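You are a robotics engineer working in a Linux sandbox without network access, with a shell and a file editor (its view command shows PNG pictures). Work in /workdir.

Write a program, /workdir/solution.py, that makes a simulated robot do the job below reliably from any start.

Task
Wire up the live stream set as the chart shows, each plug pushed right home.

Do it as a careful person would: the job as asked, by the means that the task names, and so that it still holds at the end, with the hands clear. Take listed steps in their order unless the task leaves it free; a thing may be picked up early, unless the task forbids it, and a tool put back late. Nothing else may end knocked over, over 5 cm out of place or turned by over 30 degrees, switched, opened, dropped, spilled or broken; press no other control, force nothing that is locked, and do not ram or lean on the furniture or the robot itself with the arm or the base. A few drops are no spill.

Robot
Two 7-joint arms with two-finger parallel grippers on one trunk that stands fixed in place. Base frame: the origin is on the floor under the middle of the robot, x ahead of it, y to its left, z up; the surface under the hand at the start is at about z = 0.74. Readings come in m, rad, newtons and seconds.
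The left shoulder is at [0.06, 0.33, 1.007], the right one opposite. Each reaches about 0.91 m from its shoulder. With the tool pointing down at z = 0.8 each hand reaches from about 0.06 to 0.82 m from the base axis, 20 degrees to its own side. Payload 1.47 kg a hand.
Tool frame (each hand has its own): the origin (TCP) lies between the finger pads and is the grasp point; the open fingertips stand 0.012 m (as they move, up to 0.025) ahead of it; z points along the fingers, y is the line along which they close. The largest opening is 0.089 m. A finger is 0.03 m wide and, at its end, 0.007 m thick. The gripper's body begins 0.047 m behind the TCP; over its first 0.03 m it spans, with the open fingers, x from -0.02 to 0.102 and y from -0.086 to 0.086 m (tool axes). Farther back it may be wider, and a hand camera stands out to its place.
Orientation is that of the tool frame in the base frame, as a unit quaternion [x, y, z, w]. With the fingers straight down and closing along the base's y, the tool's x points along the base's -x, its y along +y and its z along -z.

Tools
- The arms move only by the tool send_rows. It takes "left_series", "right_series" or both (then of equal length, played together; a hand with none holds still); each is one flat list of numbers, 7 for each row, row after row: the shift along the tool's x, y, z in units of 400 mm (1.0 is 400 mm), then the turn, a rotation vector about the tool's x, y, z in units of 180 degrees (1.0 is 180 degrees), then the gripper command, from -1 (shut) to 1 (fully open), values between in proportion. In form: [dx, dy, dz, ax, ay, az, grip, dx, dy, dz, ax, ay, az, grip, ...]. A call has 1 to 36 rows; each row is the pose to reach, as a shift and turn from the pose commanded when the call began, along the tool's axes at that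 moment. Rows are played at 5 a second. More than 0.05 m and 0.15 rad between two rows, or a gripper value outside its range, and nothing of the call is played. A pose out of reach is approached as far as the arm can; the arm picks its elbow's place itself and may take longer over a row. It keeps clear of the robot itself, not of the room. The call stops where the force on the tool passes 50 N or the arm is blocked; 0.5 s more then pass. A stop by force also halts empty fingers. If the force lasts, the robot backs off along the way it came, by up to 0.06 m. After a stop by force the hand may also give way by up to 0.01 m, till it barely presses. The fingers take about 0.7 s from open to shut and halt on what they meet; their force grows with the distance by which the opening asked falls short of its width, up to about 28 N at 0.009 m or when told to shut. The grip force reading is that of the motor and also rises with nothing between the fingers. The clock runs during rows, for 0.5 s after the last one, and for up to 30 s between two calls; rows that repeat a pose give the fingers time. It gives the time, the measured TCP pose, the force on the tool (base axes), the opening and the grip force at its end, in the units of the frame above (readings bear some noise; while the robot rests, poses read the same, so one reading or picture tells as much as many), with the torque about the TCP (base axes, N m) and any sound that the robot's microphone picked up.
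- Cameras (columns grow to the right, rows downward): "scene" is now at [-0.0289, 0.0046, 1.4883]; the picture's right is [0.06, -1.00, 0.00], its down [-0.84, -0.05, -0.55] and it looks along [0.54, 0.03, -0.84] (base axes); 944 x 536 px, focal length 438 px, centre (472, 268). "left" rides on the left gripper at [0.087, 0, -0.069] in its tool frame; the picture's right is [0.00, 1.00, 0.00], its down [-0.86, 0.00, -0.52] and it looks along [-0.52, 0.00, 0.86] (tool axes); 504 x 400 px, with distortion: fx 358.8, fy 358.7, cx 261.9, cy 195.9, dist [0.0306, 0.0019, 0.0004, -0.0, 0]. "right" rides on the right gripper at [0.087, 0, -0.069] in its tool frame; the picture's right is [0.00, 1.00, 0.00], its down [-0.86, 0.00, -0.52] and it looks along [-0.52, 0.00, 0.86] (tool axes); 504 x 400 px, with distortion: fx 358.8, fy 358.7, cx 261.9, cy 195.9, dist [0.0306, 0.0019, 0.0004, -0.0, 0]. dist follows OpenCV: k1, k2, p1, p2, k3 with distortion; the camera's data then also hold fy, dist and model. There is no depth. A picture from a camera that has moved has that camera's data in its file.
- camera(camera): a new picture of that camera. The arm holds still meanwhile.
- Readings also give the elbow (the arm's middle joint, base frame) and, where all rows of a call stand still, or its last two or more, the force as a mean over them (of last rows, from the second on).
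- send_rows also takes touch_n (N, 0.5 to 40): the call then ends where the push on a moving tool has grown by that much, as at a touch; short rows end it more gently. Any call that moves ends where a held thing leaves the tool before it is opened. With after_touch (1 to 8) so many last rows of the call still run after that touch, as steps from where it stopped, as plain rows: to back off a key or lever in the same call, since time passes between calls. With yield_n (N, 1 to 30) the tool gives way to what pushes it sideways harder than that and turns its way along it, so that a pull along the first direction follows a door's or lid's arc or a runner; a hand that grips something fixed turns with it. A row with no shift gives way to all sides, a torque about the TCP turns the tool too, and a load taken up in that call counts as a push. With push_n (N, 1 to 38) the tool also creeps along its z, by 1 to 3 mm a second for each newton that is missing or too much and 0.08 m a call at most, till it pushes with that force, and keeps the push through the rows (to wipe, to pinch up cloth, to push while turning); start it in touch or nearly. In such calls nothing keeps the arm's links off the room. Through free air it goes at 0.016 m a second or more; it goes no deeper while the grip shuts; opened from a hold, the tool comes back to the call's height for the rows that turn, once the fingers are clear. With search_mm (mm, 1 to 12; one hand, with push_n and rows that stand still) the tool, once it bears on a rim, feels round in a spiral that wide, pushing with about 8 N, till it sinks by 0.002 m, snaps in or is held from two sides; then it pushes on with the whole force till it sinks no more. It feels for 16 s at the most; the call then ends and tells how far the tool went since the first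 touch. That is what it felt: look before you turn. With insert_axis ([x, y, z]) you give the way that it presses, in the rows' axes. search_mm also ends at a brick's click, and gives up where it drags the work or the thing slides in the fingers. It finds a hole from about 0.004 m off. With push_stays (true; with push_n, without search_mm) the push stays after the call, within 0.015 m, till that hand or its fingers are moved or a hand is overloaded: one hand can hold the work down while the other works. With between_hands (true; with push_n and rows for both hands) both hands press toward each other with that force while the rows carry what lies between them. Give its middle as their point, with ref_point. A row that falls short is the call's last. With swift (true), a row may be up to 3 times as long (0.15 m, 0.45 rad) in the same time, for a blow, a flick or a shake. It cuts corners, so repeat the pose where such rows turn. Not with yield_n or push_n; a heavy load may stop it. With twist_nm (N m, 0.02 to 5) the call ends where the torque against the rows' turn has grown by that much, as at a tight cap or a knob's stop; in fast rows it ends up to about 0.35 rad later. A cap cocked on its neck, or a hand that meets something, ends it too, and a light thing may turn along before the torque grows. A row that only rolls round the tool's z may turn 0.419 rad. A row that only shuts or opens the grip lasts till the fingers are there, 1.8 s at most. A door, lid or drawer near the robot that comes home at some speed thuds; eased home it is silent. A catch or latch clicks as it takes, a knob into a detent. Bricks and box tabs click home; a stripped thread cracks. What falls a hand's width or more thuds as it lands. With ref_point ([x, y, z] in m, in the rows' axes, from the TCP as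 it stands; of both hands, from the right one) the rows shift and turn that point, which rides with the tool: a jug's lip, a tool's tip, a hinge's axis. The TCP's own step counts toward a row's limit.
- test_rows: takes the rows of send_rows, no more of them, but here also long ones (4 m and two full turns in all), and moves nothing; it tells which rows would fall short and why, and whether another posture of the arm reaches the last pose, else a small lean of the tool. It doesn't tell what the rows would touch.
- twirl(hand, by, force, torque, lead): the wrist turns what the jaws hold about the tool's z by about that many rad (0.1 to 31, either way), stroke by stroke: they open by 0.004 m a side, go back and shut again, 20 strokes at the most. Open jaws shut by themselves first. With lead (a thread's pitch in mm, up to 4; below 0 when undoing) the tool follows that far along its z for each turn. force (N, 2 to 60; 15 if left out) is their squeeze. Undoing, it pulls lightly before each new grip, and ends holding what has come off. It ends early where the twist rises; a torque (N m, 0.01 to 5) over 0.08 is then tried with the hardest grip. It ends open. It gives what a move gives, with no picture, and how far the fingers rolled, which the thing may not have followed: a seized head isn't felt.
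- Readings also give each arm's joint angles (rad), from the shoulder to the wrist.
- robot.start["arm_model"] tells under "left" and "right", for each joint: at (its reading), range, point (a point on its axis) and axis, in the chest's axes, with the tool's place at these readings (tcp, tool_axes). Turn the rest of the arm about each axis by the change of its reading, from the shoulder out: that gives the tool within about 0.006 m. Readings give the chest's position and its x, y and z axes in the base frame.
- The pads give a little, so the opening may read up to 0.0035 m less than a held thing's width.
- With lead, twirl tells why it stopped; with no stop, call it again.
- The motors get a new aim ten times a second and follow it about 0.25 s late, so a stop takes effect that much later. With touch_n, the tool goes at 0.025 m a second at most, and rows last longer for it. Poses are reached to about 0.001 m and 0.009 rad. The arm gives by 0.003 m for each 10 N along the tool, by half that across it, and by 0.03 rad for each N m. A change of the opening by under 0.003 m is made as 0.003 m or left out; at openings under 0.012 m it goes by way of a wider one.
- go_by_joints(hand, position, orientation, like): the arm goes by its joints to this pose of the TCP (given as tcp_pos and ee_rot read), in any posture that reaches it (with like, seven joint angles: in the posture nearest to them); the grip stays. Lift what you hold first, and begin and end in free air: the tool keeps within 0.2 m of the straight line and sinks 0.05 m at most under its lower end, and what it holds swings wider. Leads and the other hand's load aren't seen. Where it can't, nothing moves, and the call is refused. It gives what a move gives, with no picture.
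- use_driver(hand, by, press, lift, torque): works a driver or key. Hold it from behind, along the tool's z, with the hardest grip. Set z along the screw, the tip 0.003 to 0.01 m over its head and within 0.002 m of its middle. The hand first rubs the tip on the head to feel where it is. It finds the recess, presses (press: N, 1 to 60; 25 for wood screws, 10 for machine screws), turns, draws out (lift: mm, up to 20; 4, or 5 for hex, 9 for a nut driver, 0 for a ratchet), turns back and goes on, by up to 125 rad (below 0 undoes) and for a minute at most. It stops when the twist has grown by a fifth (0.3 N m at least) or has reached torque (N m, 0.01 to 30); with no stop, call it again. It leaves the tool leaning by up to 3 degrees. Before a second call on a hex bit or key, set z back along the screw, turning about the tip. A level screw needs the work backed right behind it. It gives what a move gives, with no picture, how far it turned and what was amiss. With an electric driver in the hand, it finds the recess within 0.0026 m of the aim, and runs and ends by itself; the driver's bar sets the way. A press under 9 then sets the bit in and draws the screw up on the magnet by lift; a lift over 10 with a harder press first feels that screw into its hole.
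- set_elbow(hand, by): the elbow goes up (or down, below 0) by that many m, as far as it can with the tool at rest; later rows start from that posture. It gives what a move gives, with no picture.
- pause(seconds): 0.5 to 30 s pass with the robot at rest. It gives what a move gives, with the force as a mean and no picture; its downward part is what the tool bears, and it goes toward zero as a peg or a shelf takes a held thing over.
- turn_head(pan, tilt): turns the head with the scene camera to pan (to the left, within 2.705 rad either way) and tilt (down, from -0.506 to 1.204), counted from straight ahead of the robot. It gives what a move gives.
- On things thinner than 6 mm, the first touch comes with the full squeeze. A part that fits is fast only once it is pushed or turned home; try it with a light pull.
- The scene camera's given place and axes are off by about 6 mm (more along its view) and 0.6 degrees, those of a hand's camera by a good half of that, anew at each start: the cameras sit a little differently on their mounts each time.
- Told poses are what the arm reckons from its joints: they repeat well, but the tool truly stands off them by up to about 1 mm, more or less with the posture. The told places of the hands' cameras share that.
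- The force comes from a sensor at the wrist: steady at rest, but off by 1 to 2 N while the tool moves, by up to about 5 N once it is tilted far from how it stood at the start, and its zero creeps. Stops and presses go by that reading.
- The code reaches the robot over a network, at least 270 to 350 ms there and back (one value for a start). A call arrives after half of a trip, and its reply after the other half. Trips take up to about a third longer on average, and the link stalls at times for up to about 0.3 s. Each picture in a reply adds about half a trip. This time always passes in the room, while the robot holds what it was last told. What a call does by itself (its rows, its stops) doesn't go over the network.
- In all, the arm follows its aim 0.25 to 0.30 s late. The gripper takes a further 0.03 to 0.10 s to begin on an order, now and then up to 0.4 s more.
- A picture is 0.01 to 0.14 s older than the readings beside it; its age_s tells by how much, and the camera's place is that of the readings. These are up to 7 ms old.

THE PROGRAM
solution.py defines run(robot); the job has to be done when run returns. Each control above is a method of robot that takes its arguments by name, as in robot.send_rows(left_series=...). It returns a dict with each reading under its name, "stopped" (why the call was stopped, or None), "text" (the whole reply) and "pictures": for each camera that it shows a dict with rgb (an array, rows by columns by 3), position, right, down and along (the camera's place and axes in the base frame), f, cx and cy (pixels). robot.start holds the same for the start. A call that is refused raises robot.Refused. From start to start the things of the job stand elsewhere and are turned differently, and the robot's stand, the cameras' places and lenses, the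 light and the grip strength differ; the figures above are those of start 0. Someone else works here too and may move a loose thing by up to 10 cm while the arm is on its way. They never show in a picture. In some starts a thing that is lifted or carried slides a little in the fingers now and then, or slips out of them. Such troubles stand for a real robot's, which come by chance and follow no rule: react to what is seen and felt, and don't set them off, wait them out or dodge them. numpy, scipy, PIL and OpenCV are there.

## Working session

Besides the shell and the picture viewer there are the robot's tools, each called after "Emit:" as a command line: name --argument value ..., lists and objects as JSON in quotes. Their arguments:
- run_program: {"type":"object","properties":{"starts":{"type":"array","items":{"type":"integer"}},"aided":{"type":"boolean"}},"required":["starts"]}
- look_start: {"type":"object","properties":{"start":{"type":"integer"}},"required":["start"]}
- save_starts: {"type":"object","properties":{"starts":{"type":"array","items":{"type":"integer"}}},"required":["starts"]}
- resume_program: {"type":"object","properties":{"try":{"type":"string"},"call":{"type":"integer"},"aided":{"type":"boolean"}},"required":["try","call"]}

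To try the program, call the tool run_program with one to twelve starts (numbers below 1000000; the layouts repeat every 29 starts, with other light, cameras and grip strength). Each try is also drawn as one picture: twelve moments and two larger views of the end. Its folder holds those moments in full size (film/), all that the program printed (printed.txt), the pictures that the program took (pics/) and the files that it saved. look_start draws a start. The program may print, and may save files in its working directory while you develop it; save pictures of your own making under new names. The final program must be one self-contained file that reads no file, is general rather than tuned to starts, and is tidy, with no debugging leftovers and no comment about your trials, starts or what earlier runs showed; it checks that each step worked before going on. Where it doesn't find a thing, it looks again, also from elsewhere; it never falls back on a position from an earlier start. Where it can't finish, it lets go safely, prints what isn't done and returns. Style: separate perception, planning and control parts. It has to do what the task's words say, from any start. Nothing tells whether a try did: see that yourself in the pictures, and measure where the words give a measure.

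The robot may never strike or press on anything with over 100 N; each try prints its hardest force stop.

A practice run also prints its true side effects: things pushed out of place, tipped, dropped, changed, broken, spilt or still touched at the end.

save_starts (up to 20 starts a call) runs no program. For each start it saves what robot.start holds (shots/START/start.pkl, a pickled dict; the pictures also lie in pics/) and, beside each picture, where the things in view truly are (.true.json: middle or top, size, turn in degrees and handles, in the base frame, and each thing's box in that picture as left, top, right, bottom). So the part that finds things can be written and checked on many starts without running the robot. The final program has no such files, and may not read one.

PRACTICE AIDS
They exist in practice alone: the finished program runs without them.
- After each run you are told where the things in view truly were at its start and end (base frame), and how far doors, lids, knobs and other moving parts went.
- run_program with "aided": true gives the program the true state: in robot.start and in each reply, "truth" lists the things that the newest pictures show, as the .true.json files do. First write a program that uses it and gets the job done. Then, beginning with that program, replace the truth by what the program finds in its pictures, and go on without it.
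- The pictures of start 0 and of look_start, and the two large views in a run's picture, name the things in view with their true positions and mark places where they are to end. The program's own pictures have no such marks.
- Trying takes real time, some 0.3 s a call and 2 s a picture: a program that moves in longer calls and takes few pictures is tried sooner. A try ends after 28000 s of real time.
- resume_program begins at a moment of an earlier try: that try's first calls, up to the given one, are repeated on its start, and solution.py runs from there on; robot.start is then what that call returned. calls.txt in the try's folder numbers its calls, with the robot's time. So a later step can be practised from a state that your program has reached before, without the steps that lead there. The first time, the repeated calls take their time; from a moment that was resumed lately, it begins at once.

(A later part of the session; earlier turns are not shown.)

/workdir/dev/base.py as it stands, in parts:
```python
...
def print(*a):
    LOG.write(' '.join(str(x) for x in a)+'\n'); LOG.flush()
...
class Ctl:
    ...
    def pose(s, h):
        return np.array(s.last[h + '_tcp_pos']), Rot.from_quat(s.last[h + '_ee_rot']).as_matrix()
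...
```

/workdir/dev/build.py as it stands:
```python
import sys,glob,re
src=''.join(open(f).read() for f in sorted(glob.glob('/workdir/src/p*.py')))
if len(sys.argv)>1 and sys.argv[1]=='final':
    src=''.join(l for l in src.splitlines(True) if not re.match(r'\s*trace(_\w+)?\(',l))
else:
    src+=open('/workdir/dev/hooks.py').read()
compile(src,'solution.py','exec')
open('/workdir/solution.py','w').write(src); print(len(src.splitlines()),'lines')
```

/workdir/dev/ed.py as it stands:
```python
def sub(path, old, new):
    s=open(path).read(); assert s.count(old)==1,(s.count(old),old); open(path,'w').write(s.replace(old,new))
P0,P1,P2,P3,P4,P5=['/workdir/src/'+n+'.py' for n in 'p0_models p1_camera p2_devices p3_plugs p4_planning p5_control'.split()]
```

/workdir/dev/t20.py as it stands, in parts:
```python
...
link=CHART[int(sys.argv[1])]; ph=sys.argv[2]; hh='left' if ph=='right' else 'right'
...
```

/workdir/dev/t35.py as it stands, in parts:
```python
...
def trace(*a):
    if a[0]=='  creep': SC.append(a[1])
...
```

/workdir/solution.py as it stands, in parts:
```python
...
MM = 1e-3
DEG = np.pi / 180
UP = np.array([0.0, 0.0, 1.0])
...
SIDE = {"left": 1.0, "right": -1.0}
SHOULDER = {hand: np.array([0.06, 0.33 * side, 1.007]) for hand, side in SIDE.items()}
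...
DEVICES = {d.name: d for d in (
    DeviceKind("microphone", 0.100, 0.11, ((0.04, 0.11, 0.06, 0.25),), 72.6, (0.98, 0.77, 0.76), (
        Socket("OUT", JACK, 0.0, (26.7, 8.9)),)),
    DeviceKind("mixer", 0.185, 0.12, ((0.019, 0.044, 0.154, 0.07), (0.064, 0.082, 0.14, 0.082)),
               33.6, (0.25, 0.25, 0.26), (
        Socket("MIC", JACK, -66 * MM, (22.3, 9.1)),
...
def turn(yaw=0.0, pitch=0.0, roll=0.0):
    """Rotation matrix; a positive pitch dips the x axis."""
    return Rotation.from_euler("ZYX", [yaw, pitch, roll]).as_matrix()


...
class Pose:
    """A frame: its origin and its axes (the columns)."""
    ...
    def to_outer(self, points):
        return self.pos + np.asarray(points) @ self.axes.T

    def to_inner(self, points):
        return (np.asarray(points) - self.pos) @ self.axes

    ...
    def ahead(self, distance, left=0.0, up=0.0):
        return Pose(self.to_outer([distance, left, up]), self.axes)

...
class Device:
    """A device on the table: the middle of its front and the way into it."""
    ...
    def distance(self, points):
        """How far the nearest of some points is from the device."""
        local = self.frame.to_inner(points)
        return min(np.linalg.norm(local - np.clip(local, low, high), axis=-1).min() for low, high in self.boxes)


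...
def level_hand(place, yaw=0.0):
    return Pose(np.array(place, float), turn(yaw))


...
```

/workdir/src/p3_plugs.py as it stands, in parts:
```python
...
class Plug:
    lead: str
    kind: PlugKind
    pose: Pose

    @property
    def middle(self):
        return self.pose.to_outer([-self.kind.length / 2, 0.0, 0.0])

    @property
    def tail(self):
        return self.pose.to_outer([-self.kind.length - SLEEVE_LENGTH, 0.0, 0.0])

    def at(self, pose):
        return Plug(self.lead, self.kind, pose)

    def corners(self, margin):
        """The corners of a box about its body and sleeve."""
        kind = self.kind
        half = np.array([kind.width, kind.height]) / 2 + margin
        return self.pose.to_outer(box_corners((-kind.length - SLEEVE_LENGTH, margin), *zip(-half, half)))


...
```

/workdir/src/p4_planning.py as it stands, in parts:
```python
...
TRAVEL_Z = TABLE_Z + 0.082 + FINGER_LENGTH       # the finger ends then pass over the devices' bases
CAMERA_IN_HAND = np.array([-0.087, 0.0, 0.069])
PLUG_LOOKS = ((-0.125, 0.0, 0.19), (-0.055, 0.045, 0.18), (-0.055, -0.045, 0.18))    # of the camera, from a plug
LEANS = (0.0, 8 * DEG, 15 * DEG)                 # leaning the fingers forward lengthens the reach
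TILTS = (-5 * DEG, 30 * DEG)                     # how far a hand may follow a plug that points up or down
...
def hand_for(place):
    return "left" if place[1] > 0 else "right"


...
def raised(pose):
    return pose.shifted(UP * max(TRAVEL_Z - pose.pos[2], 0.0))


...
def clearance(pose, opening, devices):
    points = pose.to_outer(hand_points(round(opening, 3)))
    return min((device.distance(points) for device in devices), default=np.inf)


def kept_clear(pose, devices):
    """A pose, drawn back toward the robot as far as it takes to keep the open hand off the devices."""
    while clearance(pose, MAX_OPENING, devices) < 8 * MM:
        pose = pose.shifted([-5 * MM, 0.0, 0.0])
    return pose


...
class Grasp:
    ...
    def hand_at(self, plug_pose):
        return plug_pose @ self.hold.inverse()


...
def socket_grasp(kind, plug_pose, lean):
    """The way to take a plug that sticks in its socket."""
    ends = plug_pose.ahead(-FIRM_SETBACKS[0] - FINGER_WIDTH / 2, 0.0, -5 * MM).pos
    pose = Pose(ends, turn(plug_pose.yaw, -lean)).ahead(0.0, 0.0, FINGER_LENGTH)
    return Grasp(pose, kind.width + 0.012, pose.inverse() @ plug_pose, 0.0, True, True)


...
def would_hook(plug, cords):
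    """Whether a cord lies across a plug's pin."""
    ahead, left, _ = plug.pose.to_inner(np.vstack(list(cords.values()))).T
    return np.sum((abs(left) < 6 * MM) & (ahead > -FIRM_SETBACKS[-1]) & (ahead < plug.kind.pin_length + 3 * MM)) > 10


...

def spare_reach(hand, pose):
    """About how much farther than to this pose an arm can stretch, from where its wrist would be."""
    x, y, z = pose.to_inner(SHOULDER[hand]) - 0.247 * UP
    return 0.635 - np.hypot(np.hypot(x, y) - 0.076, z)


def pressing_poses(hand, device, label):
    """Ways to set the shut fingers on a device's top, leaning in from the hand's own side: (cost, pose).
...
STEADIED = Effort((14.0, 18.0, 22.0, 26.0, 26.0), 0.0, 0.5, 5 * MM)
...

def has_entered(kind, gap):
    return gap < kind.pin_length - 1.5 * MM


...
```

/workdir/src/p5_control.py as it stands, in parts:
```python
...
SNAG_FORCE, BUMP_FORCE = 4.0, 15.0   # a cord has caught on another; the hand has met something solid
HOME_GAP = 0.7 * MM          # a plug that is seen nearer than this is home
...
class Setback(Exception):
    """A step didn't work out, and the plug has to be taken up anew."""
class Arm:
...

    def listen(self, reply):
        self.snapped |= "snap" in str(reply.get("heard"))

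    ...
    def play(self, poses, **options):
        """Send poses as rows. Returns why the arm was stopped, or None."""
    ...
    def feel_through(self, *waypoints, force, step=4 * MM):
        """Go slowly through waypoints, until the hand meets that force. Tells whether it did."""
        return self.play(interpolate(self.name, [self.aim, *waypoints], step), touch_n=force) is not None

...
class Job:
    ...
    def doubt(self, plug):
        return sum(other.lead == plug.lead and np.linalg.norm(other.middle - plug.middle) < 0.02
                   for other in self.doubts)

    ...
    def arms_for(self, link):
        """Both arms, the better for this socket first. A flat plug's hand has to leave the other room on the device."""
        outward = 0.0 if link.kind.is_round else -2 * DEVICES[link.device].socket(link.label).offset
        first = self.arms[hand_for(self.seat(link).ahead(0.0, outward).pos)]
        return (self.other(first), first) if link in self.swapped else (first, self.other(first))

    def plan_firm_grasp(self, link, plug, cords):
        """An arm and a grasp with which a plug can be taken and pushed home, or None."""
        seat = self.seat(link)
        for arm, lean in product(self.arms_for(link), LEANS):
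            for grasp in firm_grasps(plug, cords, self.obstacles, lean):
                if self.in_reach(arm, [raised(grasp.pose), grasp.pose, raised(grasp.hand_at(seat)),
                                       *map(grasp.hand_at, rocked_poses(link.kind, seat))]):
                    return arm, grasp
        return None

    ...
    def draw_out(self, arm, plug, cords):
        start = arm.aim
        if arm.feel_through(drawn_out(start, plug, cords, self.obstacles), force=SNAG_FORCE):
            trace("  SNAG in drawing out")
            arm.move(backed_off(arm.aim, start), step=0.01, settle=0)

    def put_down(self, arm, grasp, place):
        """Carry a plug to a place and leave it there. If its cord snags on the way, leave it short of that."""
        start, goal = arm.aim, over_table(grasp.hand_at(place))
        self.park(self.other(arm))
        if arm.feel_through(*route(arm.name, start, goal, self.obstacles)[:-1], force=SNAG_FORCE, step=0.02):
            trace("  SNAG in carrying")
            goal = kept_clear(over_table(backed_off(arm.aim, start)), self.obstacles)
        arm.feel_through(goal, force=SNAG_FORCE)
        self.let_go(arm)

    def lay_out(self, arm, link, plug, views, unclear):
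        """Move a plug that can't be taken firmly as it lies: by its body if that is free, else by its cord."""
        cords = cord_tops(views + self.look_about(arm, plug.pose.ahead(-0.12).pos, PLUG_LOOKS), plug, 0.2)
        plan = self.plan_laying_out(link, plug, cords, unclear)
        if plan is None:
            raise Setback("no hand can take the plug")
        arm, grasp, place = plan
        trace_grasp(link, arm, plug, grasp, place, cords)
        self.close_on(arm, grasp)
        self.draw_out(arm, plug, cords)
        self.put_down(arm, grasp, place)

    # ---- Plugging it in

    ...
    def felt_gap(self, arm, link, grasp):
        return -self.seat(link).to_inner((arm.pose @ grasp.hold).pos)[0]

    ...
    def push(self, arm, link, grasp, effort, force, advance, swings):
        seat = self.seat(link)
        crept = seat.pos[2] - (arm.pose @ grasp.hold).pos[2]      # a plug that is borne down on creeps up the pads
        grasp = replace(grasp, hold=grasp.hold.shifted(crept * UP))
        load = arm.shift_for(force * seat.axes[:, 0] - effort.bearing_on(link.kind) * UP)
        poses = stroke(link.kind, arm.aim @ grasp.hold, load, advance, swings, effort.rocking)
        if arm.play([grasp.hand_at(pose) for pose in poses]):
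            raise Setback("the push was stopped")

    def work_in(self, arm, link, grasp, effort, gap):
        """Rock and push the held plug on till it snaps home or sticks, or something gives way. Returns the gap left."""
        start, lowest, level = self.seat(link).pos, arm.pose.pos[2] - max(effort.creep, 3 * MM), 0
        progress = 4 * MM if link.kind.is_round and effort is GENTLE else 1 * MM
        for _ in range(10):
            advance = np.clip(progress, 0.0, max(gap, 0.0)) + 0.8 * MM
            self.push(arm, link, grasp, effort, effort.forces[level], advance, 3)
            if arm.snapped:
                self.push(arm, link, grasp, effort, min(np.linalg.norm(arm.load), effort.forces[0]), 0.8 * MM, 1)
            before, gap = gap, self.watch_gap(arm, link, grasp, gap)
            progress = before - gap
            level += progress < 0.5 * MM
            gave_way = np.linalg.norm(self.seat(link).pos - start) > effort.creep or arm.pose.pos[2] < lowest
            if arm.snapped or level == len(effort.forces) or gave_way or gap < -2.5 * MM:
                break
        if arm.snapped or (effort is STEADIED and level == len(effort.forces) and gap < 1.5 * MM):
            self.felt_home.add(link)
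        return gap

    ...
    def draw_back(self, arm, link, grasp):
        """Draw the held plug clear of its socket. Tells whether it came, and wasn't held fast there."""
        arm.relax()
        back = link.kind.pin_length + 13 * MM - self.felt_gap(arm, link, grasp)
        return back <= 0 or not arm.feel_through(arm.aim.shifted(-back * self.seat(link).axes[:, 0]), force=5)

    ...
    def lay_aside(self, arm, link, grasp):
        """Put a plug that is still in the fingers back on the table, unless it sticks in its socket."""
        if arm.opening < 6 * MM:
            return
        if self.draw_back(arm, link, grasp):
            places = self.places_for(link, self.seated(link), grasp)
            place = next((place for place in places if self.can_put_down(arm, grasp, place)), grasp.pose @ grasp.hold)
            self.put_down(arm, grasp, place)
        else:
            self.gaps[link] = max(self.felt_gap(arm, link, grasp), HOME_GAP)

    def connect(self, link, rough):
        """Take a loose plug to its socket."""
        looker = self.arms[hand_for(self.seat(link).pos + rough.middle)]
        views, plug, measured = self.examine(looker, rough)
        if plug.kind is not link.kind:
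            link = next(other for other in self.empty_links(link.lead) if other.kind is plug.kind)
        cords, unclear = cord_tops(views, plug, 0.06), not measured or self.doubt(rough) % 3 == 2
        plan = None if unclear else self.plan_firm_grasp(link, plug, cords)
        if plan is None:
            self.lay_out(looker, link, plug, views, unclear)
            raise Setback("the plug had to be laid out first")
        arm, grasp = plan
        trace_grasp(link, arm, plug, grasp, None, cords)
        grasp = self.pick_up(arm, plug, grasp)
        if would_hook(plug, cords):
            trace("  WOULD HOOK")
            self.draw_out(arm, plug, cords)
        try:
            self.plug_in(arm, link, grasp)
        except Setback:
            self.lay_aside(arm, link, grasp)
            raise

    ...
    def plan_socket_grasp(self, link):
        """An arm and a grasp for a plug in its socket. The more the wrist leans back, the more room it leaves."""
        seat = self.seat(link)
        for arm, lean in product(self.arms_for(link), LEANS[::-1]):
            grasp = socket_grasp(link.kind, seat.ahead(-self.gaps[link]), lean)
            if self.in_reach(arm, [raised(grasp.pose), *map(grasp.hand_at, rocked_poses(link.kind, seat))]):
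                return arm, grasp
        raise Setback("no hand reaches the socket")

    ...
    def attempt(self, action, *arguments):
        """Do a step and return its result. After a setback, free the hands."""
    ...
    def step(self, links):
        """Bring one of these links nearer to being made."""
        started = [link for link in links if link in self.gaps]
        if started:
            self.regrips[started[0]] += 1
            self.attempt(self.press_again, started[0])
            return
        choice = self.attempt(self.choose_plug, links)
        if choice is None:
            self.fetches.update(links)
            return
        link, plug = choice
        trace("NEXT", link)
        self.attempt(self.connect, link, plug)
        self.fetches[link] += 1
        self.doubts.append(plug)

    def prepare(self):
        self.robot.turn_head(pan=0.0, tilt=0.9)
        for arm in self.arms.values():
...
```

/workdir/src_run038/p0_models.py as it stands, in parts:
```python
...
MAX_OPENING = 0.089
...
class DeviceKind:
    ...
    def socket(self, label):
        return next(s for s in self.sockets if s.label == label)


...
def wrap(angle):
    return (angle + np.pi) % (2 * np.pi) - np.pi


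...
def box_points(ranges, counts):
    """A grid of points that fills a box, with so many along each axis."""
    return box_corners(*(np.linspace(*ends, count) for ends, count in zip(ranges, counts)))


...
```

View /workdir/v/a.png

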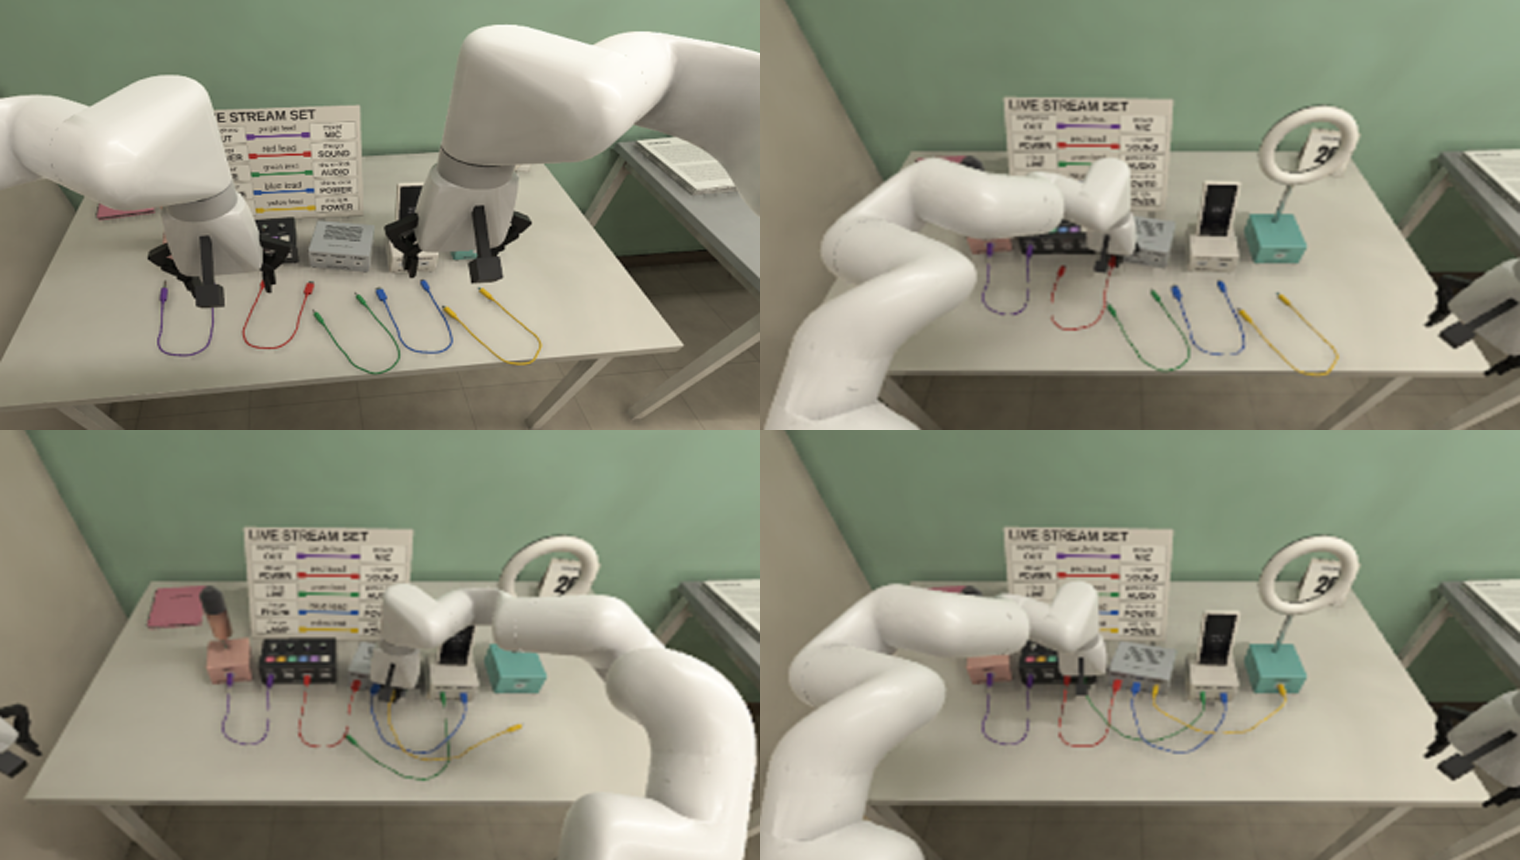

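```bash
cd /workdir/dev; cat > t60.py <<'EOF'
import sys,re,glob,ast,numpy as np
sys.path.insert(0,'/workdir')
from solution import *
def forearm_points(hand, pose):
    x, y, _ = pose.to_inner(SHOULDER[hand])
    joint = pose @ level_hand(0.247*UP, np.arctan2(-y, -x)).ahead(-0.076)
    return joint.to_outer([(0.04*np.cos(a), out*SIDE[hand], 0.04*np.sin(a)) for a in np.arange(8)*45*DEG for out in (0,0.05,0.10)])
for f in sorted(glob.glob('/workdir/runs/0[23][0-9]_*/log.txt')):
    if int(f.split('/')[-2][:3])<26: continue
    devs={}; worst=(9,''); le=[]; looks=(9,'')
    for l in open(f):
        m=re.match(r'device (.*?) \(.*?\) \((.*)\)',l)
        if m:
            x,y,a=map(float,m.group(2).split(',')); devs[m.group(1)]=Device(DEVICES[m.group(1)],x*MM,y*MM,a*DEG)
        m=re.match(r'      \. (.) \S+ (\[.*?\]) (\[.*?\]).* w (\S+)',l)
        if m and len(devs)==5:
            p=Pose(np.array(ast.literal_eval(m.group(2)))*MM,turn(*np.array(ast.literal_eval(m.group(3)))*DEG))
            if p.pos[0]<0.55: continue
            h='left' if m.group(1)=='l' else 'right'
            pts=forearm_points(h,p)
            d,n=min((dv.distance(pts),n) for n,dv in devs.items())
            if 'leant' in l: le.append(round(d*1000))
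            elif float(m.group(4))>80: looks=min(looks,(d,n[:4]+' '+l[8:50]))
            else: worst=min(worst,(d,n[:4]+' '+l[8:60]))
    if min(worst[0],looks[0])<0.035 or le: print(f.split('/')[-2],'LEANT' if le else '',le,round(worst[0]*1000),worst[1],'| look',round(looks[0]*1000),looks[1])
EOF
python3 t60.py
```

```text
026_start125 LEANT [0] 0 ring r 478.4 [667.6, -185.5, 795.9] [-0.9, 0.6, 0.5] err  | look 0 ring r 764.9 [665.0, -138.8, 846.8] [-1.6, 0.2,
026_start127 LEANT [0] 0 ring r 546.2 [655.2, -100.2, 796.4] [4.1, 0.2, 0.0] err [ | look 2 ring r 1047.5 [648.9, -53.1, 845.8] [4.1, 0.2, 
029_start127  [] 0 ring r 213.7 [658.9, -48.9, 793.1] [4.1, 0.6, 0.4] err [- | look 2 ring r 230.7 [659.5, -47.7, 848.9] [3.6, 0.1, 0
029_start32  [] 30 ring r 226.2 [646.0, -213.4, 795.1] [4.8, 0.5, -0.3] err  | look 34 ring r 233.7 [644.6, -213.5, 847.7] [4.8, -0.2,
029_start57  [] 21 ring r 293.0 [749.6, -194.3, 794.1] [-1.1, 0.6, -0.3] err | look 24 ring r 300.2 [749.7, -194.2, 846.9] [-1.3, 0.0,
030_start136  [] 3 ring r 624.7 [718.1, -198.4, 794.7] [-4.5, 0.7, -0.0] err | look 18 ring r 730.6 [704.9, -197.9, 846.5] [-4.2, 0.1,
030_start138  [] 26 phon r 885.1 [788.7, 37.7, 831.2] [-81.4, 64.9, 35.9] err | look 110 micr l 1033.5 [711.5, 199.6, 847.9] [0.7, -0.1,
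032_start148  [] 28 ring r 589.3 [646.6, -214.9, 794.5] [6.0, 0.5, -0.1] err  | look 58 ring r 687.8 [619.2, -216.3, 846.9] [5.2, -0.3,
035_start18  [] 29 phon r 228.5 [728.1, 81.1, 829.8] [-88.3, 61.3, 28.5] err | look 126 micr l 362.8 [616.8, 270.4, 850.7] [0.0, 0.3, 0
036_start127  [] 0 ring r 281.3 [652.4, -100.7, 795.4] [4.4, -0.1, -0.3] err | look 6 ring r 797.9 [652.5, -50.1, 847.3] [4.4, -0.1, 
039_start206  [] 28 ring r 646.3 [645.2, -213.1, 794.8] [3.1, 0.9, 0.1] err [ | look 42 ring r 820.4 [633.4, -214.8, 847.2] [2.7, 0.2, 
039_start207  [] 30 mixe l 697.3 [620.0, -221.3, 830.5] [34.6, 52.0, -48.8] e | look 100 ring r 406.8 [613.1, -160.8, 850.8] [-0.3, -0.1
039_start214 LEANT [0, 0, 0] 0 ring r 304.7 [653.3, -101.6, 796.4] [4.4, 0.2, 0.1] err [ | look 2 ring r 930.8 [648.8, -52.5, 847.1] [5.2, 0.1, 0
039_start224  [] 14 ring r 423.8 [691.5, -99.6, 794.9] [4.4, 0.3, 0.0] err [- | look 26 ring r 837.8 [681.0, -100.9, 846.7] [4.7, -0.1,
```

```bash
cd /workdir/dev; cat > t61.py <<'EOF'
import sys,re,glob,ast,numpy as np
n=0;h=[]
for f in sorted(glob.glob('/workdir/runs/0[23][0-9]_*/log.txt')):
    if int(f.split('/')[-2][:3])<29: continue
    carry=False;F=F0=None;link=''
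    for i,l in enumerate(open(f),1):
        m=re.match(r'      \. (.) \S+ (\[.*?\]) (\[.*?\]).* F (\[.*?\]) w (\S+)',l)
        if l.startswith('NEXT'): link=l[5:].strip()
        if m:
            F=np.array(ast.literal_eval(m.group(4)))
            if carry and 'as much as' not in l:
                d=np.linalg.norm(F-F0); mx=max(mx,(d,i))
        if l.startswith('  width'): F0=F;mx=(0,0);w=True
        if l.startswith('  held') and w: carry=True;w=False
        if carry and (l.startswith('  touch') or l.startswith('SETBACK')):
            carry=False;h.append(mx[0])
            if mx[0]>3: print(f.split('/')[-2],link,round(mx[0],1),mx[1],l[:90].strip())
print(len(h),np.percentile(h,[50,90,97,99]))
EOF
python3 t61.py
```

```text
031_start143 green lead to phone dock AUDIO 5.1 694 touch [0.0, 0.6] depth 10.6 at [-3.4, 0.8, -1.6]
035_start7 red lead to mixer POWER 5.5 227 touch [0.0, 0.6] depth 3.3 at [-2.7, -0.3, -0.9]
038_start168 red lead to mixer POWER 3.0 582 touch [0.0, 0.6] depth 1.8 at [-4.2, 0.2, 0.3]
038_start172 blue lead to charger PHONE 6.0 209 touch [0.0, 0.6] depth 4.4 at [-3.6, -0.4, -0.2]
038_start173 red lead to mixer POWER 5.2 328 touch [0.0, 0.6] depth 3.5 at [-2.5, -0.4, 0.0]
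039_start211 yellow lead to charger LAMP 3.4 461 touch [0.0, 0.6] depth 2.6 at [-6.9, 0.2, 0.5]
039_start225 green lead to mixer LIVE 14.1 885 SETBACK ['green lead to mixer LIVE'] the socket isn't where it was seen
039_start228 yellow lead to charger LAMP 4.3 644 touch [0.0, 0.6] depth 5.1 at [-4.4, -0.3, 0.0]
496 [0.64031242 1.04880885 1.70185242 4.37357439]
```

```bash
cd /workdir; grep -c "SNAG" runs/03[789]*/log.txt | grep -v ':0'; grep -c "LOOSE\|BLOCKED" runs/03[789]*/log.txt | grep -v ':0'; grep -B1 "SNAG" runs/03[78]*/log.txt runs/039_start2[01]*/log.txt runs/039_start22[489]*/log.txt | cut -c1-170
```

```text
runs/037_start150/log.txt:1
runs/037_start63/log.txt:5
runs/039_start225/log.txt:25
runs/037_start139/log.txt:2
runs/037_start143/log.txt:3
runs/037_start150/log.txt:6
runs/037_start155/log.txt:4
runs/037_start63/log.txt:4
runs/038_start155/log.txt:1
runs/038_start161/log.txt:4
runs/038_start168/log.txt:2
runs/038_start169/log.txt:2
runs/038_start172/log.txt:2
runs/038_start179/log.txt:4
runs/039_start206/log.txt:1
runs/039_start207/log.txt:1
runs/039_start214/log.txt:2
runs/039_start216/log.txt:2
runs/039_start225/log.txt:12
runs/039_start228/log.txt:2
runs/037_start150/log.txt-      . l 835.1 [536.7, 144.0, 775.2] [-46.6, 0.0, 0.1] err [16.9, 1.5, -3.3] 0.2 F [1.4, 1.8, -0.3] w 11.9 J [2.5, -0.9, -2.0, 2.0, -1.0, 1.0, 
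runs/037_start150/log.txt:  SNAG in drawing out
--
runs/037_start63/log.txt-      . l 492.0 [530.2, 83.0, 775.2] [-30.0, 0.1, 0.2] err [10.9, 1.1, -2.3] 0.4 F [0.8, 0.4, -0.2] w 3.6 J [0.1, 0.5, 0.4, 2.0, -0.3, 0.7, -3.0]
runs/037_start63/log.txt:  SNAG in drawing out
--
runs/037_start63/log.txt-      . r 895.5 [546.5, -39.0, 774.8] [-45.6, -0.2, 0.3] err [20.7, 1.0, -3.7] 0.7 F [2.0, 2.6, -0.0] w 12.1 J [0.5, 0.6, 0.1, 1.8, -0.0, 0.7, -1
runs/037_start63/log.txt:  SNAG in drawing out
--
runs/037_start63/log.txt-      . r 904.6 [534.2, -128.9, 846.8] [-19.8, -0.2, 0.2] err [28.1, 57.0, -0.2] 19.8 F [2.2, 1.9, -1.5] w 12.1 J [0.3, 0.3, 0.1, 2.0, -0.1, 0.8,
runs/037_start63/log.txt:  SNAG in carrying
--
runs/037_start63/log.txt-      . r 960.0 [522.4, -95.9, 775.4] [-42.8, -0.1, -0.1] err [17.3, 1.2, -3.1] 0.2 F [2.0, 1.3, -0.1] w 11.6 J [0.4, 0.4, 0.1, 2.0, -0.1, 0.6, -
runs/037_start63/log.txt:  SNAG in drawing out
--
runs/037_start63/log.txt-      . r 966.5 [534.2, -127.0, 847.3] [-27.7, -0.6, 0.4] err [58.0, 4.6, 0.3] 67.8 F [2.1, 1.4, -1.4] w 11.6 J [0.2, 0.3, 0.2, 2.0, -0.1, 0.8, -
runs/037_start63/log.txt:  SNAG in carrying
```

```bash
cd /workdir/dev; python3 - <<'EOF'
from ed import *
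# forearm
sub(P4,"""CAMERA_IN_HAND = np.array([-0.087, 0.0, 0.069])
""","""CAMERA_IN_HAND = np.array([-0.087, 0.0, 0.069])
WRIST_HEIGHT, WRIST_OFFSET = 0.247, 0.076        # of the forearm's end: up the hand's axis, and off it
""")
sub(P4,'''def kept_clear(pose, devices):
    """A pose, drawn back toward the robot as far as it takes to keep the open hand off the devices."""
    while clearance(pose, MAX_OPENING, devices) < 8 * MM:
''','''def forearm_end(hand, pose):
    """About where the forearm ends for a pose of its hand, with x away from the shoulder."""
    x, y, _ = pose.to_inner(SHOULDER[hand])
    return pose @ level_hand(WRIST_HEIGHT * UP, np.arctan2(-y, -x)).ahead(-WRIST_OFFSET)


def spare_reach(hand, pose):
    """About how much farther than to this pose an arm can stretch."""
    x, y, z = pose.to_inner(SHOULDER[hand])
    return 0.635 - np.hypot(np.hypot(x, y) - WRIST_OFFSET, z - WRIST_HEIGHT)


def is_cramped(hand, pose, devices):
    """Whether the forearm's end, which bulges outward, would come close to a device."""
    bulge = box_points(((-0.04, 0.04), (0.0, 0.1 * SIDE[hand]), (-0.02, 0.02)), (3, 4, 2))
    points = forearm_end(hand, pose).to_outer(bulge)
    return any(device.distance(points) < 3 * MM for device in devices)


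def kept_clear(pose, devices):
    """A pose, drawn back toward the robot as far as it takes to keep the open hand and its arm off the devices."""
    while clearance(pose, MAX_OPENING, devices) < 8 * MM or is_cramped(hand_for(pose.pos), pose, devices):
''')
sub(P4,'''def spare_reach(hand, pose):
    """About how much farther than to this pose an arm can stretch, from where its wrist would be."""
    x, y, z = pose.to_inner(SHOULDER[hand]) - 0.247 * UP
    return 0.635 - np.hypot(np.hypot(x, y) - 0.076, z)


''','')
sub(P5,'''    def plan_firm_grasp(self, link, plug, cords):
        """An arm and a grasp with which a plug can be taken and pushed home, or None."""
        seat = self.seat(link)
        for arm, lean in product(self.arms_for(link), LEANS):
''','''    def stances(self, link, leans):
        """The arms and the leans of their hands with which to work at a socket; last those that are cramped there."""
        def cramped(stance):
            arm, lean = stance
            pushing = socket_grasp(link.kind, self.seat(link).ahead(8 * MM), lean)
            return is_cramped(arm.name, pushing.pose, self.obstacles)
        return sorted(product(self.arms_for(link), leans), key=cramped)

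    def plan_firm_grasp(self, link, plug, cords):
        """An arm and a grasp with which a plug can be taken and pushed home, or None."""
        seat = self.seat(link)
        for arm, lean in self.stances(link, LEANS):
''')
sub(P5,"for arm, lean in product(self.arms_for(link), LEANS[::-1]):","for arm, lean in self.stances(link, LEANS[::-1]):")
# slip in the socket
sub(P5,'''    def listen(self, reply):
''','''    @property
    def holds_plug(self):
        return self.asked_opening == 0.0 and self.opening > 6 * MM

    def listen(self, reply):
''')
sub(P5,'''        if arm.play([grasp.hand_at(pose) for pose in poses]):
            raise Setback("the push was stopped")
''','''        stopped = not arm.holds_plug or arm.play([grasp.hand_at(pose) for pose in poses])
        if arm.snapped:
            self.felt_home.add(link)
        if stopped:
            raise Setback("the push was stopped" if arm.holds_plug else "the plug has slipped")
''')
sub(P5,"        if arm.snapped or (effort is STEADIED and level == len(effort.forces) and gap < 1.5 * MM):","        if effort is STEADIED and level == len(effort.forces) and gap < 1.5 * MM:")
sub(P5,'''        """Put a plug that is still in the fingers back on the table, unless it sticks in its socket."""
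        if arm.opening < 6 * MM:
            return
        if self.draw_back(arm, link, grasp):
''','''        """Put a plug that is still in the fingers back on the table. Note one that may be left in its socket."""
        if arm.holds_plug and link not in self.felt_home and self.draw_back(arm, link, grasp):
''')
sub(P5,'''            self.put_down(arm, grasp, place)
        else:
''','''            self.put_down(arm, grasp, place)
        elif has_entered(link.kind, self.felt_gap(arm, link, grasp)):
''')
sub(P5,'''    def put_down(self, arm, grasp, place):
''','''    def lift(self, arm, plug, cords):
        """Raise a held plug. One whose lead is caught is put back, and tugged a little harder the next time."""
        if would_hook(plug, cords):
            trace("  WOULD HOOK")
            self.draw_out(arm, plug, cords)
        start = arm.aim
        if arm.feel_through(raised(start), force=SNAG_FORCE + self.doubt(plug), step=0.02):
            arm.feel_through(start, force=SNAG_FORCE)
            raise Setback("the plug didn't come up freely")

    def put_down(self, arm, grasp, place):
''')
sub(P5,'''        if would_hook(plug, cords):
            trace("  WOULD HOOK")
            self.draw_out(arm, plug, cords)
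        try:
''','''        self.lift(arm, plug, cords)
        try:
''')
sub(P5,'''        trace("NEXT", link)
        self.attempt(self.connect, link, plug)
''','''        trace("NEXT", link)
        if may_stick_in(self.seat(link), plug) and self.doubt(plug) % 3 == 0:
            trace("  MAY STICK")
            self.gaps[link] = HOME_GAP       # until a near look at the socket shows otherwise
        else:
            self.attempt(self.connect, link, plug)
''')
sub(P4,'''def has_entered(kind, gap):
''','''def may_stick_in(seat, plug):
    """Whether a plug that was taken to lie on the table is too near to a socket for that."""
    ahead, left, _ = seat.to_inner(plug.middle)
    return ahead > -0.025 and abs(left) < 0.035 and abs(wrap(plug.pose.yaw - seat.yaw)) < 30 * DEG


def has_entered(kind, gap):
''')
EOF
cd ..; python3 dev/build.py final; python3 dev/lint.py; python3 dev/build.py; grep -n " 78[0-9]\.\| 79[0-3]\." runs/039_start225/calls.txt | head; head -3 runs/039_start225/calls.txt
```

```text
2197 lines
trace? 846 pose, traced = expected.nudged(change[:6]), []
trace? 853 traced.append((view, points[clear], outward[clear],
trace? 859 for view, points, outward, edges, _ in traced]
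trace? 861 fitting = min(np.sum(abs(misses) < 1.0) / count for misses, (*_, count) in zip(misses_by_view(change), traced))
2261 lines
360:360 783.4 s send_rows
361:361 787.2 s send_rows
362:362 787.5 s camera
363:363 793.1 s send_rows
364:364 793.5 s camera
1 1.4 s turn_head
2 3.5 s send_rows
3 5.5 s send_rows
```

```bash
cd /workdir/dev; python3 - <<'EOF'
from ed import *
sub(P4," and abs(left) < 0.035 and abs(wrap(plug.pose.yaw - seat.yaw)) < 30 * DEG"," and abs(left) < 0.035")
EOF
cd ..; python3 dev/build.py
```

```text
2261 lines
```

Emit:
resume_program --try "039_start225" --call 361

```text
start 225: the program ran to its end; ended at 2820 s after 864 calls; force stops 0; side effects: none; picture: runs/040_start225/film.png
truly, at the start (base frame, m): purple lead middle [0.529, 0.284, 0.743]; purple plug middle [0.651, 0.349, 0.747], turned -85.0 degrees; purple plug middle [0.66, 0.241, 0.747], turned -85.0 degrees; red lead middle [0.531, 0.104, 0.743]; red plug middle [0.658, 0.121, 0.745], turned -107.0 degrees; red plug middle [0.626, 0.018, 0.745], turned -107.0 degrees; green lead middle [0.448, -0.096, 0.743]; green plug middle [0.535, 0.002, 0.746], turned -66.0 degrees; green plug middle [0.579, -0.096, 0.746], turned -66.0 degrees; blue lead middle [0.483, -0.219, 0.743]; blue plug middle [0.588, -0.145, 0.745], turned -80.0 degrees; blue plug middle [0.607, -0.252, 0.745], turned -80.0 degrees; yellow lead middle [0.436, -0.388, 0.743]; yellow plug middle [0.516, -0.287, 0.746], turned -63.0 degrees; yellow plug middle [0.565, -0.383, 0.746], turned -63.0 degrees
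truly, at the end (base frame, m): purple lead middle [0.605, 0.248, 0.756]; purple plug middle [0.733, 0.297, 0.774], turned -82.0 degrees; purple plug middle [0.729, 0.205, 0.774], turned -96.0 degrees; red lead middle [0.597, 0.06, 0.755]; red plug middle [0.711, 0.119, 0.773], turned -96.0 degrees; red plug middle [0.707, -0.029, 0.773], turned -100.0 degrees; green lead middle [0.601, -0.066, 0.757]; green plug middle [0.71, 0.074, 0.774], turned -96.0 degrees; green plug middle [0.668, -0.218, 0.774], turned -84.0 degrees; blue lead middle [0.577, -0.159, 0.755]; blue plug middle [0.7, -0.075, 0.774], turned -97.0 degrees; blue plug middle [0.669, -0.265, 0.774], turned -88.0 degrees; yellow lead middle [0.591, -0.251, 0.759]; yellow plug middle [0.694, -0.12, 0.774], turned -98.0 degrees; yellow plug middle [0.677, -0.395, 0.774], turned -90.0 degrees
```

```bash
cd /workdir; python3 dev/sum.py 40 | cut -c1-200; grep -v '^      ' runs/040_start225/log.txt | grep 'NEXT\|SETBACK\|inspect\|watch\|STICK\|DOWN\|HAUL\|STEAD\|hold' | cut -c1-140 | head -150
```

```text
== 040_start225 
    84   hold red lead to charger SOUND right roll -0.0 spot [10.0, -20.8] z [-0.58 -0.69  0.42] cam [-0.81  0.45 -0.
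    165   hold red lead to charger SOUND right roll -0.0 spot [55.0, 0.0] z [-0.21 -0.37  0.91] cam [-0.98  0.04 -0.21
    284   hold purple lead to mixer MIC right roll -0.45 spot [10.0, 0.0] z [-0.38 -0.66  0.64] cam [-0.91  0.15 -0.38
    434   hold blue lead to charger PHONE left roll 0.0 spot [28.0, 60.4] z [-0.15  0.84  0.53] cam [-0.08 -0.54  0.84
    528   hold blue lead to charger PHONE left roll 0.0 spot [27.9, 60.6] z [-0.16  0.89  0.42] cam [-0.1  -0.44  0.89
    643   hold red lead to mixer POWER right roll -0.0 spot [55.0, -82.5] z [-0.38 -0.66  0.64] cam [-0.91  0.15 -0.38
    752   hold blue lead to phone dock POWER left roll 0.0 spot [22.4, 41.5] z [-0.29  0.8   0.53] cam [-0.95 -0.3  -0
    806   hold blue lead to phone dock POWER left roll 0.0 spot [32.5, 45.0] z [-0.38  0.66  0.64] cam [-0.92 -0.34 -0
    912   hold yellow lead to charger LAMP left roll 0.45 spot [32.5, 0.0] z [-0.26  0.72  0.64] cam [-0.96 -0.11 -0.2
    1001   hold yellow lead to charger LAMP left roll 0.25 spot [55.0, 20.8] z [-0.38  0.66  0.64] cam [-0.91 -0.15 -0.
    1095   hold green lead to phone dock AUDIO left roll 0.45 spot [22.2, 42.3] z [-0.29  0.8   0.53] cam [-0.95 -0.3  
    1192   hold green lead to phone dock AUDIO left roll 0.45 spot [22.1, 42.7] z [-0.29  0.8   0.53] cam [-0.95 -0.3  
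    1305   hold green lead to mixer LIVE right roll -0.45 spot [32.5, -82.5] z [-0.26 -0.72  0.64] cam [-0.96  0.11 -0.
    snaps 1 gaps [0.0, 0.3, 0.2, 0.3, 0.6, -0.1, -0.2, 0.7, -0.3, -0.1] minfit 0.65
    moved {'cha': (27, 5.3), 'mix': (10, -7.7), 'pho': (22, 8.3), 'mic': (13, -0.1), 'rin': (2, -0.2)}
NEXT red lead to charger SOUND
  MAY STICK
inspect red lead to charger SOUND (696.4, -58.4, -14.6) (696.7, -58.4, -14.6)
  watch creep 1.6 (698.4, -58.2, -14.6) felt -0.2 seen -1.4 snap False
  DOWN
  watch creep 4.4 (701.2, -58.6, -14.6) felt -0.4 seen -1.3 snap False
  watch creep 6.9 (703.7, -58.8, -14.6) felt -0.3 seen -1.7 snap False
  hold red lead to charger SOUND right roll -0.0 spot [10.0, -20.8] z [-0.58 -0.69  0.42] cam [-0.81  0.45 -0.38] room 29.9
  watch creep 6.8 (703.6, -58.7, -14.6) felt -2.0 seen -1.8 snap False
  watch creep 8.0 (704.8, -59.1, -14.6) felt -2.4 seen -1.8 snap False
  watch creep 9.7 (706.5, -59.1, -14.6) felt -2.9 seen -2.0 snap False
  watch creep 12.9 (709.9, -59.1, -14.6) felt -3.7 seen -2.2 snap False
inspect red lead to charger SOUND (709.9, -59.1, -14.6) (709.0, -58.1, -19.4)
  watch creep 13.8 (709.8, -58.3, -19.4) felt -0.9 seen -1.4 snap False
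  watch creep 14.5 (710.6, -58.2, -19.4) felt -1.3 seen -1.8 snap False
  HAUL
  watch creep 13.5 (709.6, -57.9, -19.4) felt -1.3 seen -1.4 snap False
  watch creep 12.1 (708.0, -58.1, -19.4) felt -0.2 seen -0.7 snap False
  watch creep 9.5 (705.4, -57.7, -19.4) felt 0.3 seen 0.2 snap False
  hold red lead to charger SOUND right roll -0.0 spot [55.0, 0.0] z [-0.21 -0.37  0.91] cam [-0.98  0.04 -0.21] room 22.4
  watch creep 10.0 (705.8, -58.1, -19.4) felt 0.5 seen 0.7 snap False
  watch creep 9.7 (705.7, -57.8, -19.4) felt 0.4 seen 0.5 snap False
  watch creep 10.6 (706.8, -57.4, -19.4) felt -1.3 seen -0.4 snap False
  watch creep 12.6 (708.9, -57.3, -19.4) felt -1.7 seen -1.1 snap False
  watch creep 13.4 (709.7, -57.4, -19.4) felt -2.3 seen -1.2 snap False
  watch creep 15.7 (712.0, -57.9, -19.4) felt -2.5 seen -1.9 snap False
inspect red lead to charger SOUND (712.0, -57.9, -19.4) (712.1, -56.6, -20.7)
NEXT purple lead to mixer MIC
  MAY STICK
inspect purple lead to mixer MIC (723.3, 130.7, 1.3) (723.1, 130.6, 0.9)
  watch creep 0.6 (723.7, 130.7, 0.9) felt 0.2 seen -1.0 snap False
  watch creep 0.7 (723.8, 131.0, 0.9) felt -0.7 seen -0.9 snap False
  watch creep 2.3 (725.3, 132.0, 0.9) felt -1.2 seen -1.1 snap False
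  DOWN
  watch creep 3.2 (726.2, 132.6, 0.9) felt -1.1 seen -1.3 snap False
  watch creep 5.5 (728.6, 133.5, 0.9) felt -2.1 seen -1.8 snap False
  hold purple lead to mixer MIC right roll -0.45 spot [10.0, 0.0] z [-0.38 -0.66  0.64] cam [-0.91  0.15 -0.38] room 44.2
  watch creep 5.1 (728.2, 133.6, 0.9) felt -2.2 seen -2.6 snap False
inspect purple lead to mixer MIC (728.2, 133.6, 0.9) (727.3, 133.5, -0.8)
  watch creep 6.0 (728.2, 134.0, -0.8) felt -0.5 seen -1.3 snap False
  watch creep 8.0 (730.2, 134.9, -0.8) felt -0.2 seen -1.8 snap False
  DOWN
  watch creep 9.9 (732.1, 135.1, -0.8) felt -0.7 seen -1.9 snap False
  watch creep 12.4 (734.6, 135.8, -0.8) felt -1.3 seen -2.0 snap False
inspect purple lead to mixer MIC (734.6, 135.8, -0.8) (733.6, 136.0, -3.1)
NEXT blue lead to charger PHONE
  MAY STICK
inspect blue lead to charger PHONE (712.1, -56.6, -20.7) (712.2, -56.8, -20.8)
  watch creep 16.3 (712.8, -56.8, -20.8) felt -0.4 seen -1.6 snap False
  watch creep 16.7 (713.2, -57.0, -20.8) felt -0.6 seen -2.2 snap False
  watch creep 18.1 (714.3, -58.1, -20.8) felt -0.9 seen -2.0 snap False
  HAUL
  watch creep 18.2 (714.4, -57.9, -20.8) felt -0.9 seen -2.1 snap False
  watch creep 17.7 (713.9, -57.9, -20.8) felt -0.4 seen -2.0 snap False
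  watch creep 15.8 (711.7, -58.4, -20.8) felt -0.0 seen -1.2 snap False
  watch creep 13.3 (709.1, -58.3, -20.8) felt 0.4 seen -1.3 snap False
  watch creep 10.2 (706.1, -57.5, -20.8) felt -0.0 seen -1.1 snap False
  watch creep 8.9 (704.7, -57.4, -20.8) felt 0.6 seen -0.9 snap False
  hold blue lead to charger PHONE left roll 0.0 spot [28.0, 60.4] z [-0.15  0.84  0.53] cam [-0.08 -0.54  0.84] room 20.3
  watch creep 9.0 (704.8, -57.3, -20.8) felt -1.3 seen -1.3 snap False
  watch creep 8.7 (704.6, -57.1, -20.8) felt -1.6 seen -1.5 snap False
  watch creep 11.6 (707.2, -58.6, -20.8) felt -1.6 seen -1.3 snap False
  watch creep 15.3 (710.3, -60.7, -20.8) felt -1.8 seen -1.1 snap False
inspect blue lead to charger PHONE (710.3, -60.7, -20.8) (709.4, -61.3, -16.9)
  watch creep 15.2 (709.3, -61.4, -16.9) felt -1.2 seen -2.2 snap False
  watch creep 15.8 (709.8, -61.6, -16.9) felt -1.3 seen -2.4 snap False
  watch creep 18.7 (712.6, -62.3, -16.9) felt -1.4 seen -2.3 snap False
  HAUL
  watch creep 19.1 (713.0, -62.3, -16.9) felt -0.9 seen -2.3 snap False
  watch creep 17.5 (711.2, -63.0, -16.9) felt -0.8 seen -2.2 snap False
  watch creep 16.2 (709.9, -63.0, -16.9) felt 0.1 seen -1.2 snap False
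  watch creep 13.2 (706.9, -62.4, -16.9) felt -0.2 seen -1.0 snap False
  watch creep 11.9 (705.5, -62.4, -16.9) felt 1.0 seen -0.2 snap False
  hold blue lead to charger PHONE left roll 0.0 spot [27.9, 60.6] z [-0.16  0.89  0.42] cam [-0.1  -0.44  0.89] room 26.2
  watch creep 12.0 (705.7, -62.4, -16.9) felt -2.2 seen -2.1 snap False
  watch creep 12.0 (705.7, -62.5, -16.9) felt -2.3 seen -2.3 snap False
  watch creep 12.1 (705.8, -62.4, -16.9) felt -2.2 seen -2.4 snap False
  watch creep 13.7 (707.2, -63.1, -16.9) felt -2.4 seen -2.1 snap False
  watch creep 18.3 (711.4, -65.1, -16.9) felt -2.4 seen -2.4 snap False
inspect blue lead to charger PHONE (711.4, -65.1, -16.9) (710.8, -66.2, -13.8)
NEXT red lead to mixer POWER
  MAY STICK
inspect red lead to mixer POWER (733.6, 136.0, -3.1) (733.4, 136.0, -3.0)
  watch creep 13.2 (734.2, 135.4, -3.0) felt -0.0 seen -0.9 snap False
  watch creep 14.3 (735.2, 135.4, -3.0) felt 0.4 seen -1.0 snap False
  HAUL
  watch creep 13.8 (734.8, 135.4, -3.0) felt 0.3 seen -0.9 snap False
  watch creep 10.8 (731.8, 136.4, -3.0) felt 0.3 seen -1.1 snap False
  watch creep 8.7 (729.8, 136.8, -3.0) felt 0.2 seen -0.8 snap False
  watch creep 5.6 (726.7, 137.8, -3.0) felt 0.3 seen -0.8 snap False
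  hold red lead to mixer POWER right roll -0.0 spot [55.0, -82.5] z [-0.38 -0.66  0.64] cam [-0.91  0.15 -0.38] room 37.0
  watch creep 5.6 (726.6, 137.7, -3.0) felt -1.1 seen -1.1 snap False
  watch creep 5.6 (726.7, 137.7, -3.0) felt -1.0 seen -0.9 snap False
  watch creep 5.7 (726.8, 137.8, -3.0) felt -1.3 seen -1.2 snap False
  watch creep 7.4 (728.5, 137.8, -3.0) felt -1.3 seen -1.0 snap False
  watch creep 9.8 (730.9, 138.3, -3.0) felt -1.3 seen -0.9 snap False
NEXT blue lead to phone dock POWER
  MAY STICK
inspect blue lead to phone dock POWER (661.6, -232.1, -1.6) (661.9, -232.0, -1.7)
  watch creep 0.0 (662.0, -232.0, -1.7) felt -0.1 seen -1.6 snap False
  watch creep 0.0 (661.9, -232.0, -1.7) felt -0.3 seen -1.8 snap False
  watch creep 0.8 (662.7, -232.2, -1.7) felt -0.4 seen -2.0 snap False
  DOWN
  watch creep 1.0 (663.0, -232.4, -1.7) felt -0.7 seen -1.9 snap False
  watch creep 1.4 (663.3, -232.2, -1.7) felt -0.6 seen -1.9 snap False
  watch creep 4.9 (666.8, -233.6, -1.7) felt -1.1 seen -2.5 snap False
  hold blue lead to phone dock POWER left roll 0.0 spot [22.4, 41.5] z [-0.29  0.8   0.53] cam [-0.95 -0.3  -0.07] room 41.1
  watch creep 4.4 (666.2, -233.6, -1.7) felt -3.2 seen -2.5 snap False
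inspect blue lead to phone dock POWER (666.2, -233.6, -1.7) (667.4, -233.7, -0.3)
  watch creep 5.4 (668.5, -234.0, -0.3) felt -0.6 seen -1.3 snap False
  watch creep 6.9 (669.9, -234.2, -0.3) felt -0.7 seen -1.4 snap False
  DOWN
  watch creep 10.0 (673.0, -234.4, -0.3) felt -0.9 seen -1.6 snap False
  hold blue lead to phone dock POWER left roll 0.0 spot [32.5, 45.0] z [-0.38  0.66  0.64] cam [-0.92 -0.34 -0.2 ] room 29.3
  watch creep 10.3 (673.3, -234.4, -0.3) felt -1.3 seen -1.6 snap False
  watch creep 10.3 (673.4, -234.2, -0.3) felt -1.3 seen -1.9 snap False
  watch creep 11.3 (674.3, -235.0, -0.3) felt -2.5 seen -2.5 snap False
  watch creep 13.1 (676.2, -235.5, -0.3) felt -2.9 seen -2.9 snap False
inspect blue lead to phone dock POWER (676.2, -235.5, -0.3) (676.6, -236.2, 2.9)
NEXT yellow lead to charger LAMP
  MAY STICK
inspect yellow lead to charger LAMP (710.8, -66.2, -13.8) (711.1, -66.8, -13.9)
  watch creep 19.1 (711.9, -67.0, -13.9) felt -0.1 seen 0.2 snap False
  watch creep 21.1 (713.5, -69.2, -13.9) felt -1.1 seen -0.8 snap False
  HAUL
  watch creep 21.7 (714.1, -69.1, -13.9) felt -0.5 seen -0.5 snap False
  watch creep 19.2 (711.6, -68.9, -13.9) felt -0.4 seen 0.2 snap False
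  watch creep 17.7 (710.3, -68.0, -13.9) felt 0.9 seen 0.8 snap False
  hold yellow lead to charger LAMP left roll 0.45 spot [32.5, 0.0] z [-0.26  0.72  0.64] cam [-0.96 -0.11 -0.26] room 35.3
  watch creep 17.2 (709.6, -68.3, -13.9) felt 0.0 seen 0.4 snap False
  watch creep 16.9 (709.4, -68.3, -13.9) felt -0.4 seen 0.1 snap False
  watch creep 18.7 (710.9, -69.6, -13.9) felt -0.9 seen -0.8 snap False
  watch creep 21.0 (712.9, -70.8, -13.9) felt -1.8 seen -1.7 snap False
  watch creep 23.5 (715.0, -72.9, -13.9) felt -2.6 seen -2.3 snap False
inspect yellow lead to charger LAMP (715.0, -72.9, -13.9) (714.6, -72.8, -11.0)
  watch creep 24.4 (715.5, -73.2, -11.0) felt -1.1 seen -0.5 snap False
  watch creep 27.4 (718.1, -75.0, -11.0) felt -1.5 seen -0.8 snap False
  HAUL
  watch creep 27.0 (717.8, -75.0, -11.0) felt -1.3 seen -0.8 snap False
  watch creep 24.5 (715.6, -72.8, -11.0) felt -0.1 seen 0.3 snap False
  watch creep 22.4 (713.6, -71.7, -11.0) felt 0.6 seen 0.7 snap False
  hold yellow lead to charger LAMP left roll 0.25 spot [55.0, 20.8] z [-0.38  0.66  0.64] cam [-0.91 -0.15 -0.38] room 32.0
  watch creep 22.5 (713.8, -71.5, -11.0) felt 1.0 seen 0.4 snap False
  watch creep 24.2 (715.2, -73.3, -11.0) felt 0.0 seen -0.2 snap False
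  watch creep 25.9 (716.5, -75.1, -11.0) felt -0.8 seen -1.1 snap False
  watch creep 26.6 (717.1, -76.0, -11.0) felt -2.2 seen -1.7 snap False
inspect yellow lead to charger LAMP (717.1, -76.0, -11.0) (716.6, -76.3, -9.2)
NEXT green lead to phone dock AUDIO
  MAY STICK
inspect green lead to phone dock AUDIO (675.9, -236.4, 2.9) (676.5, -236.0, 2.8)
```

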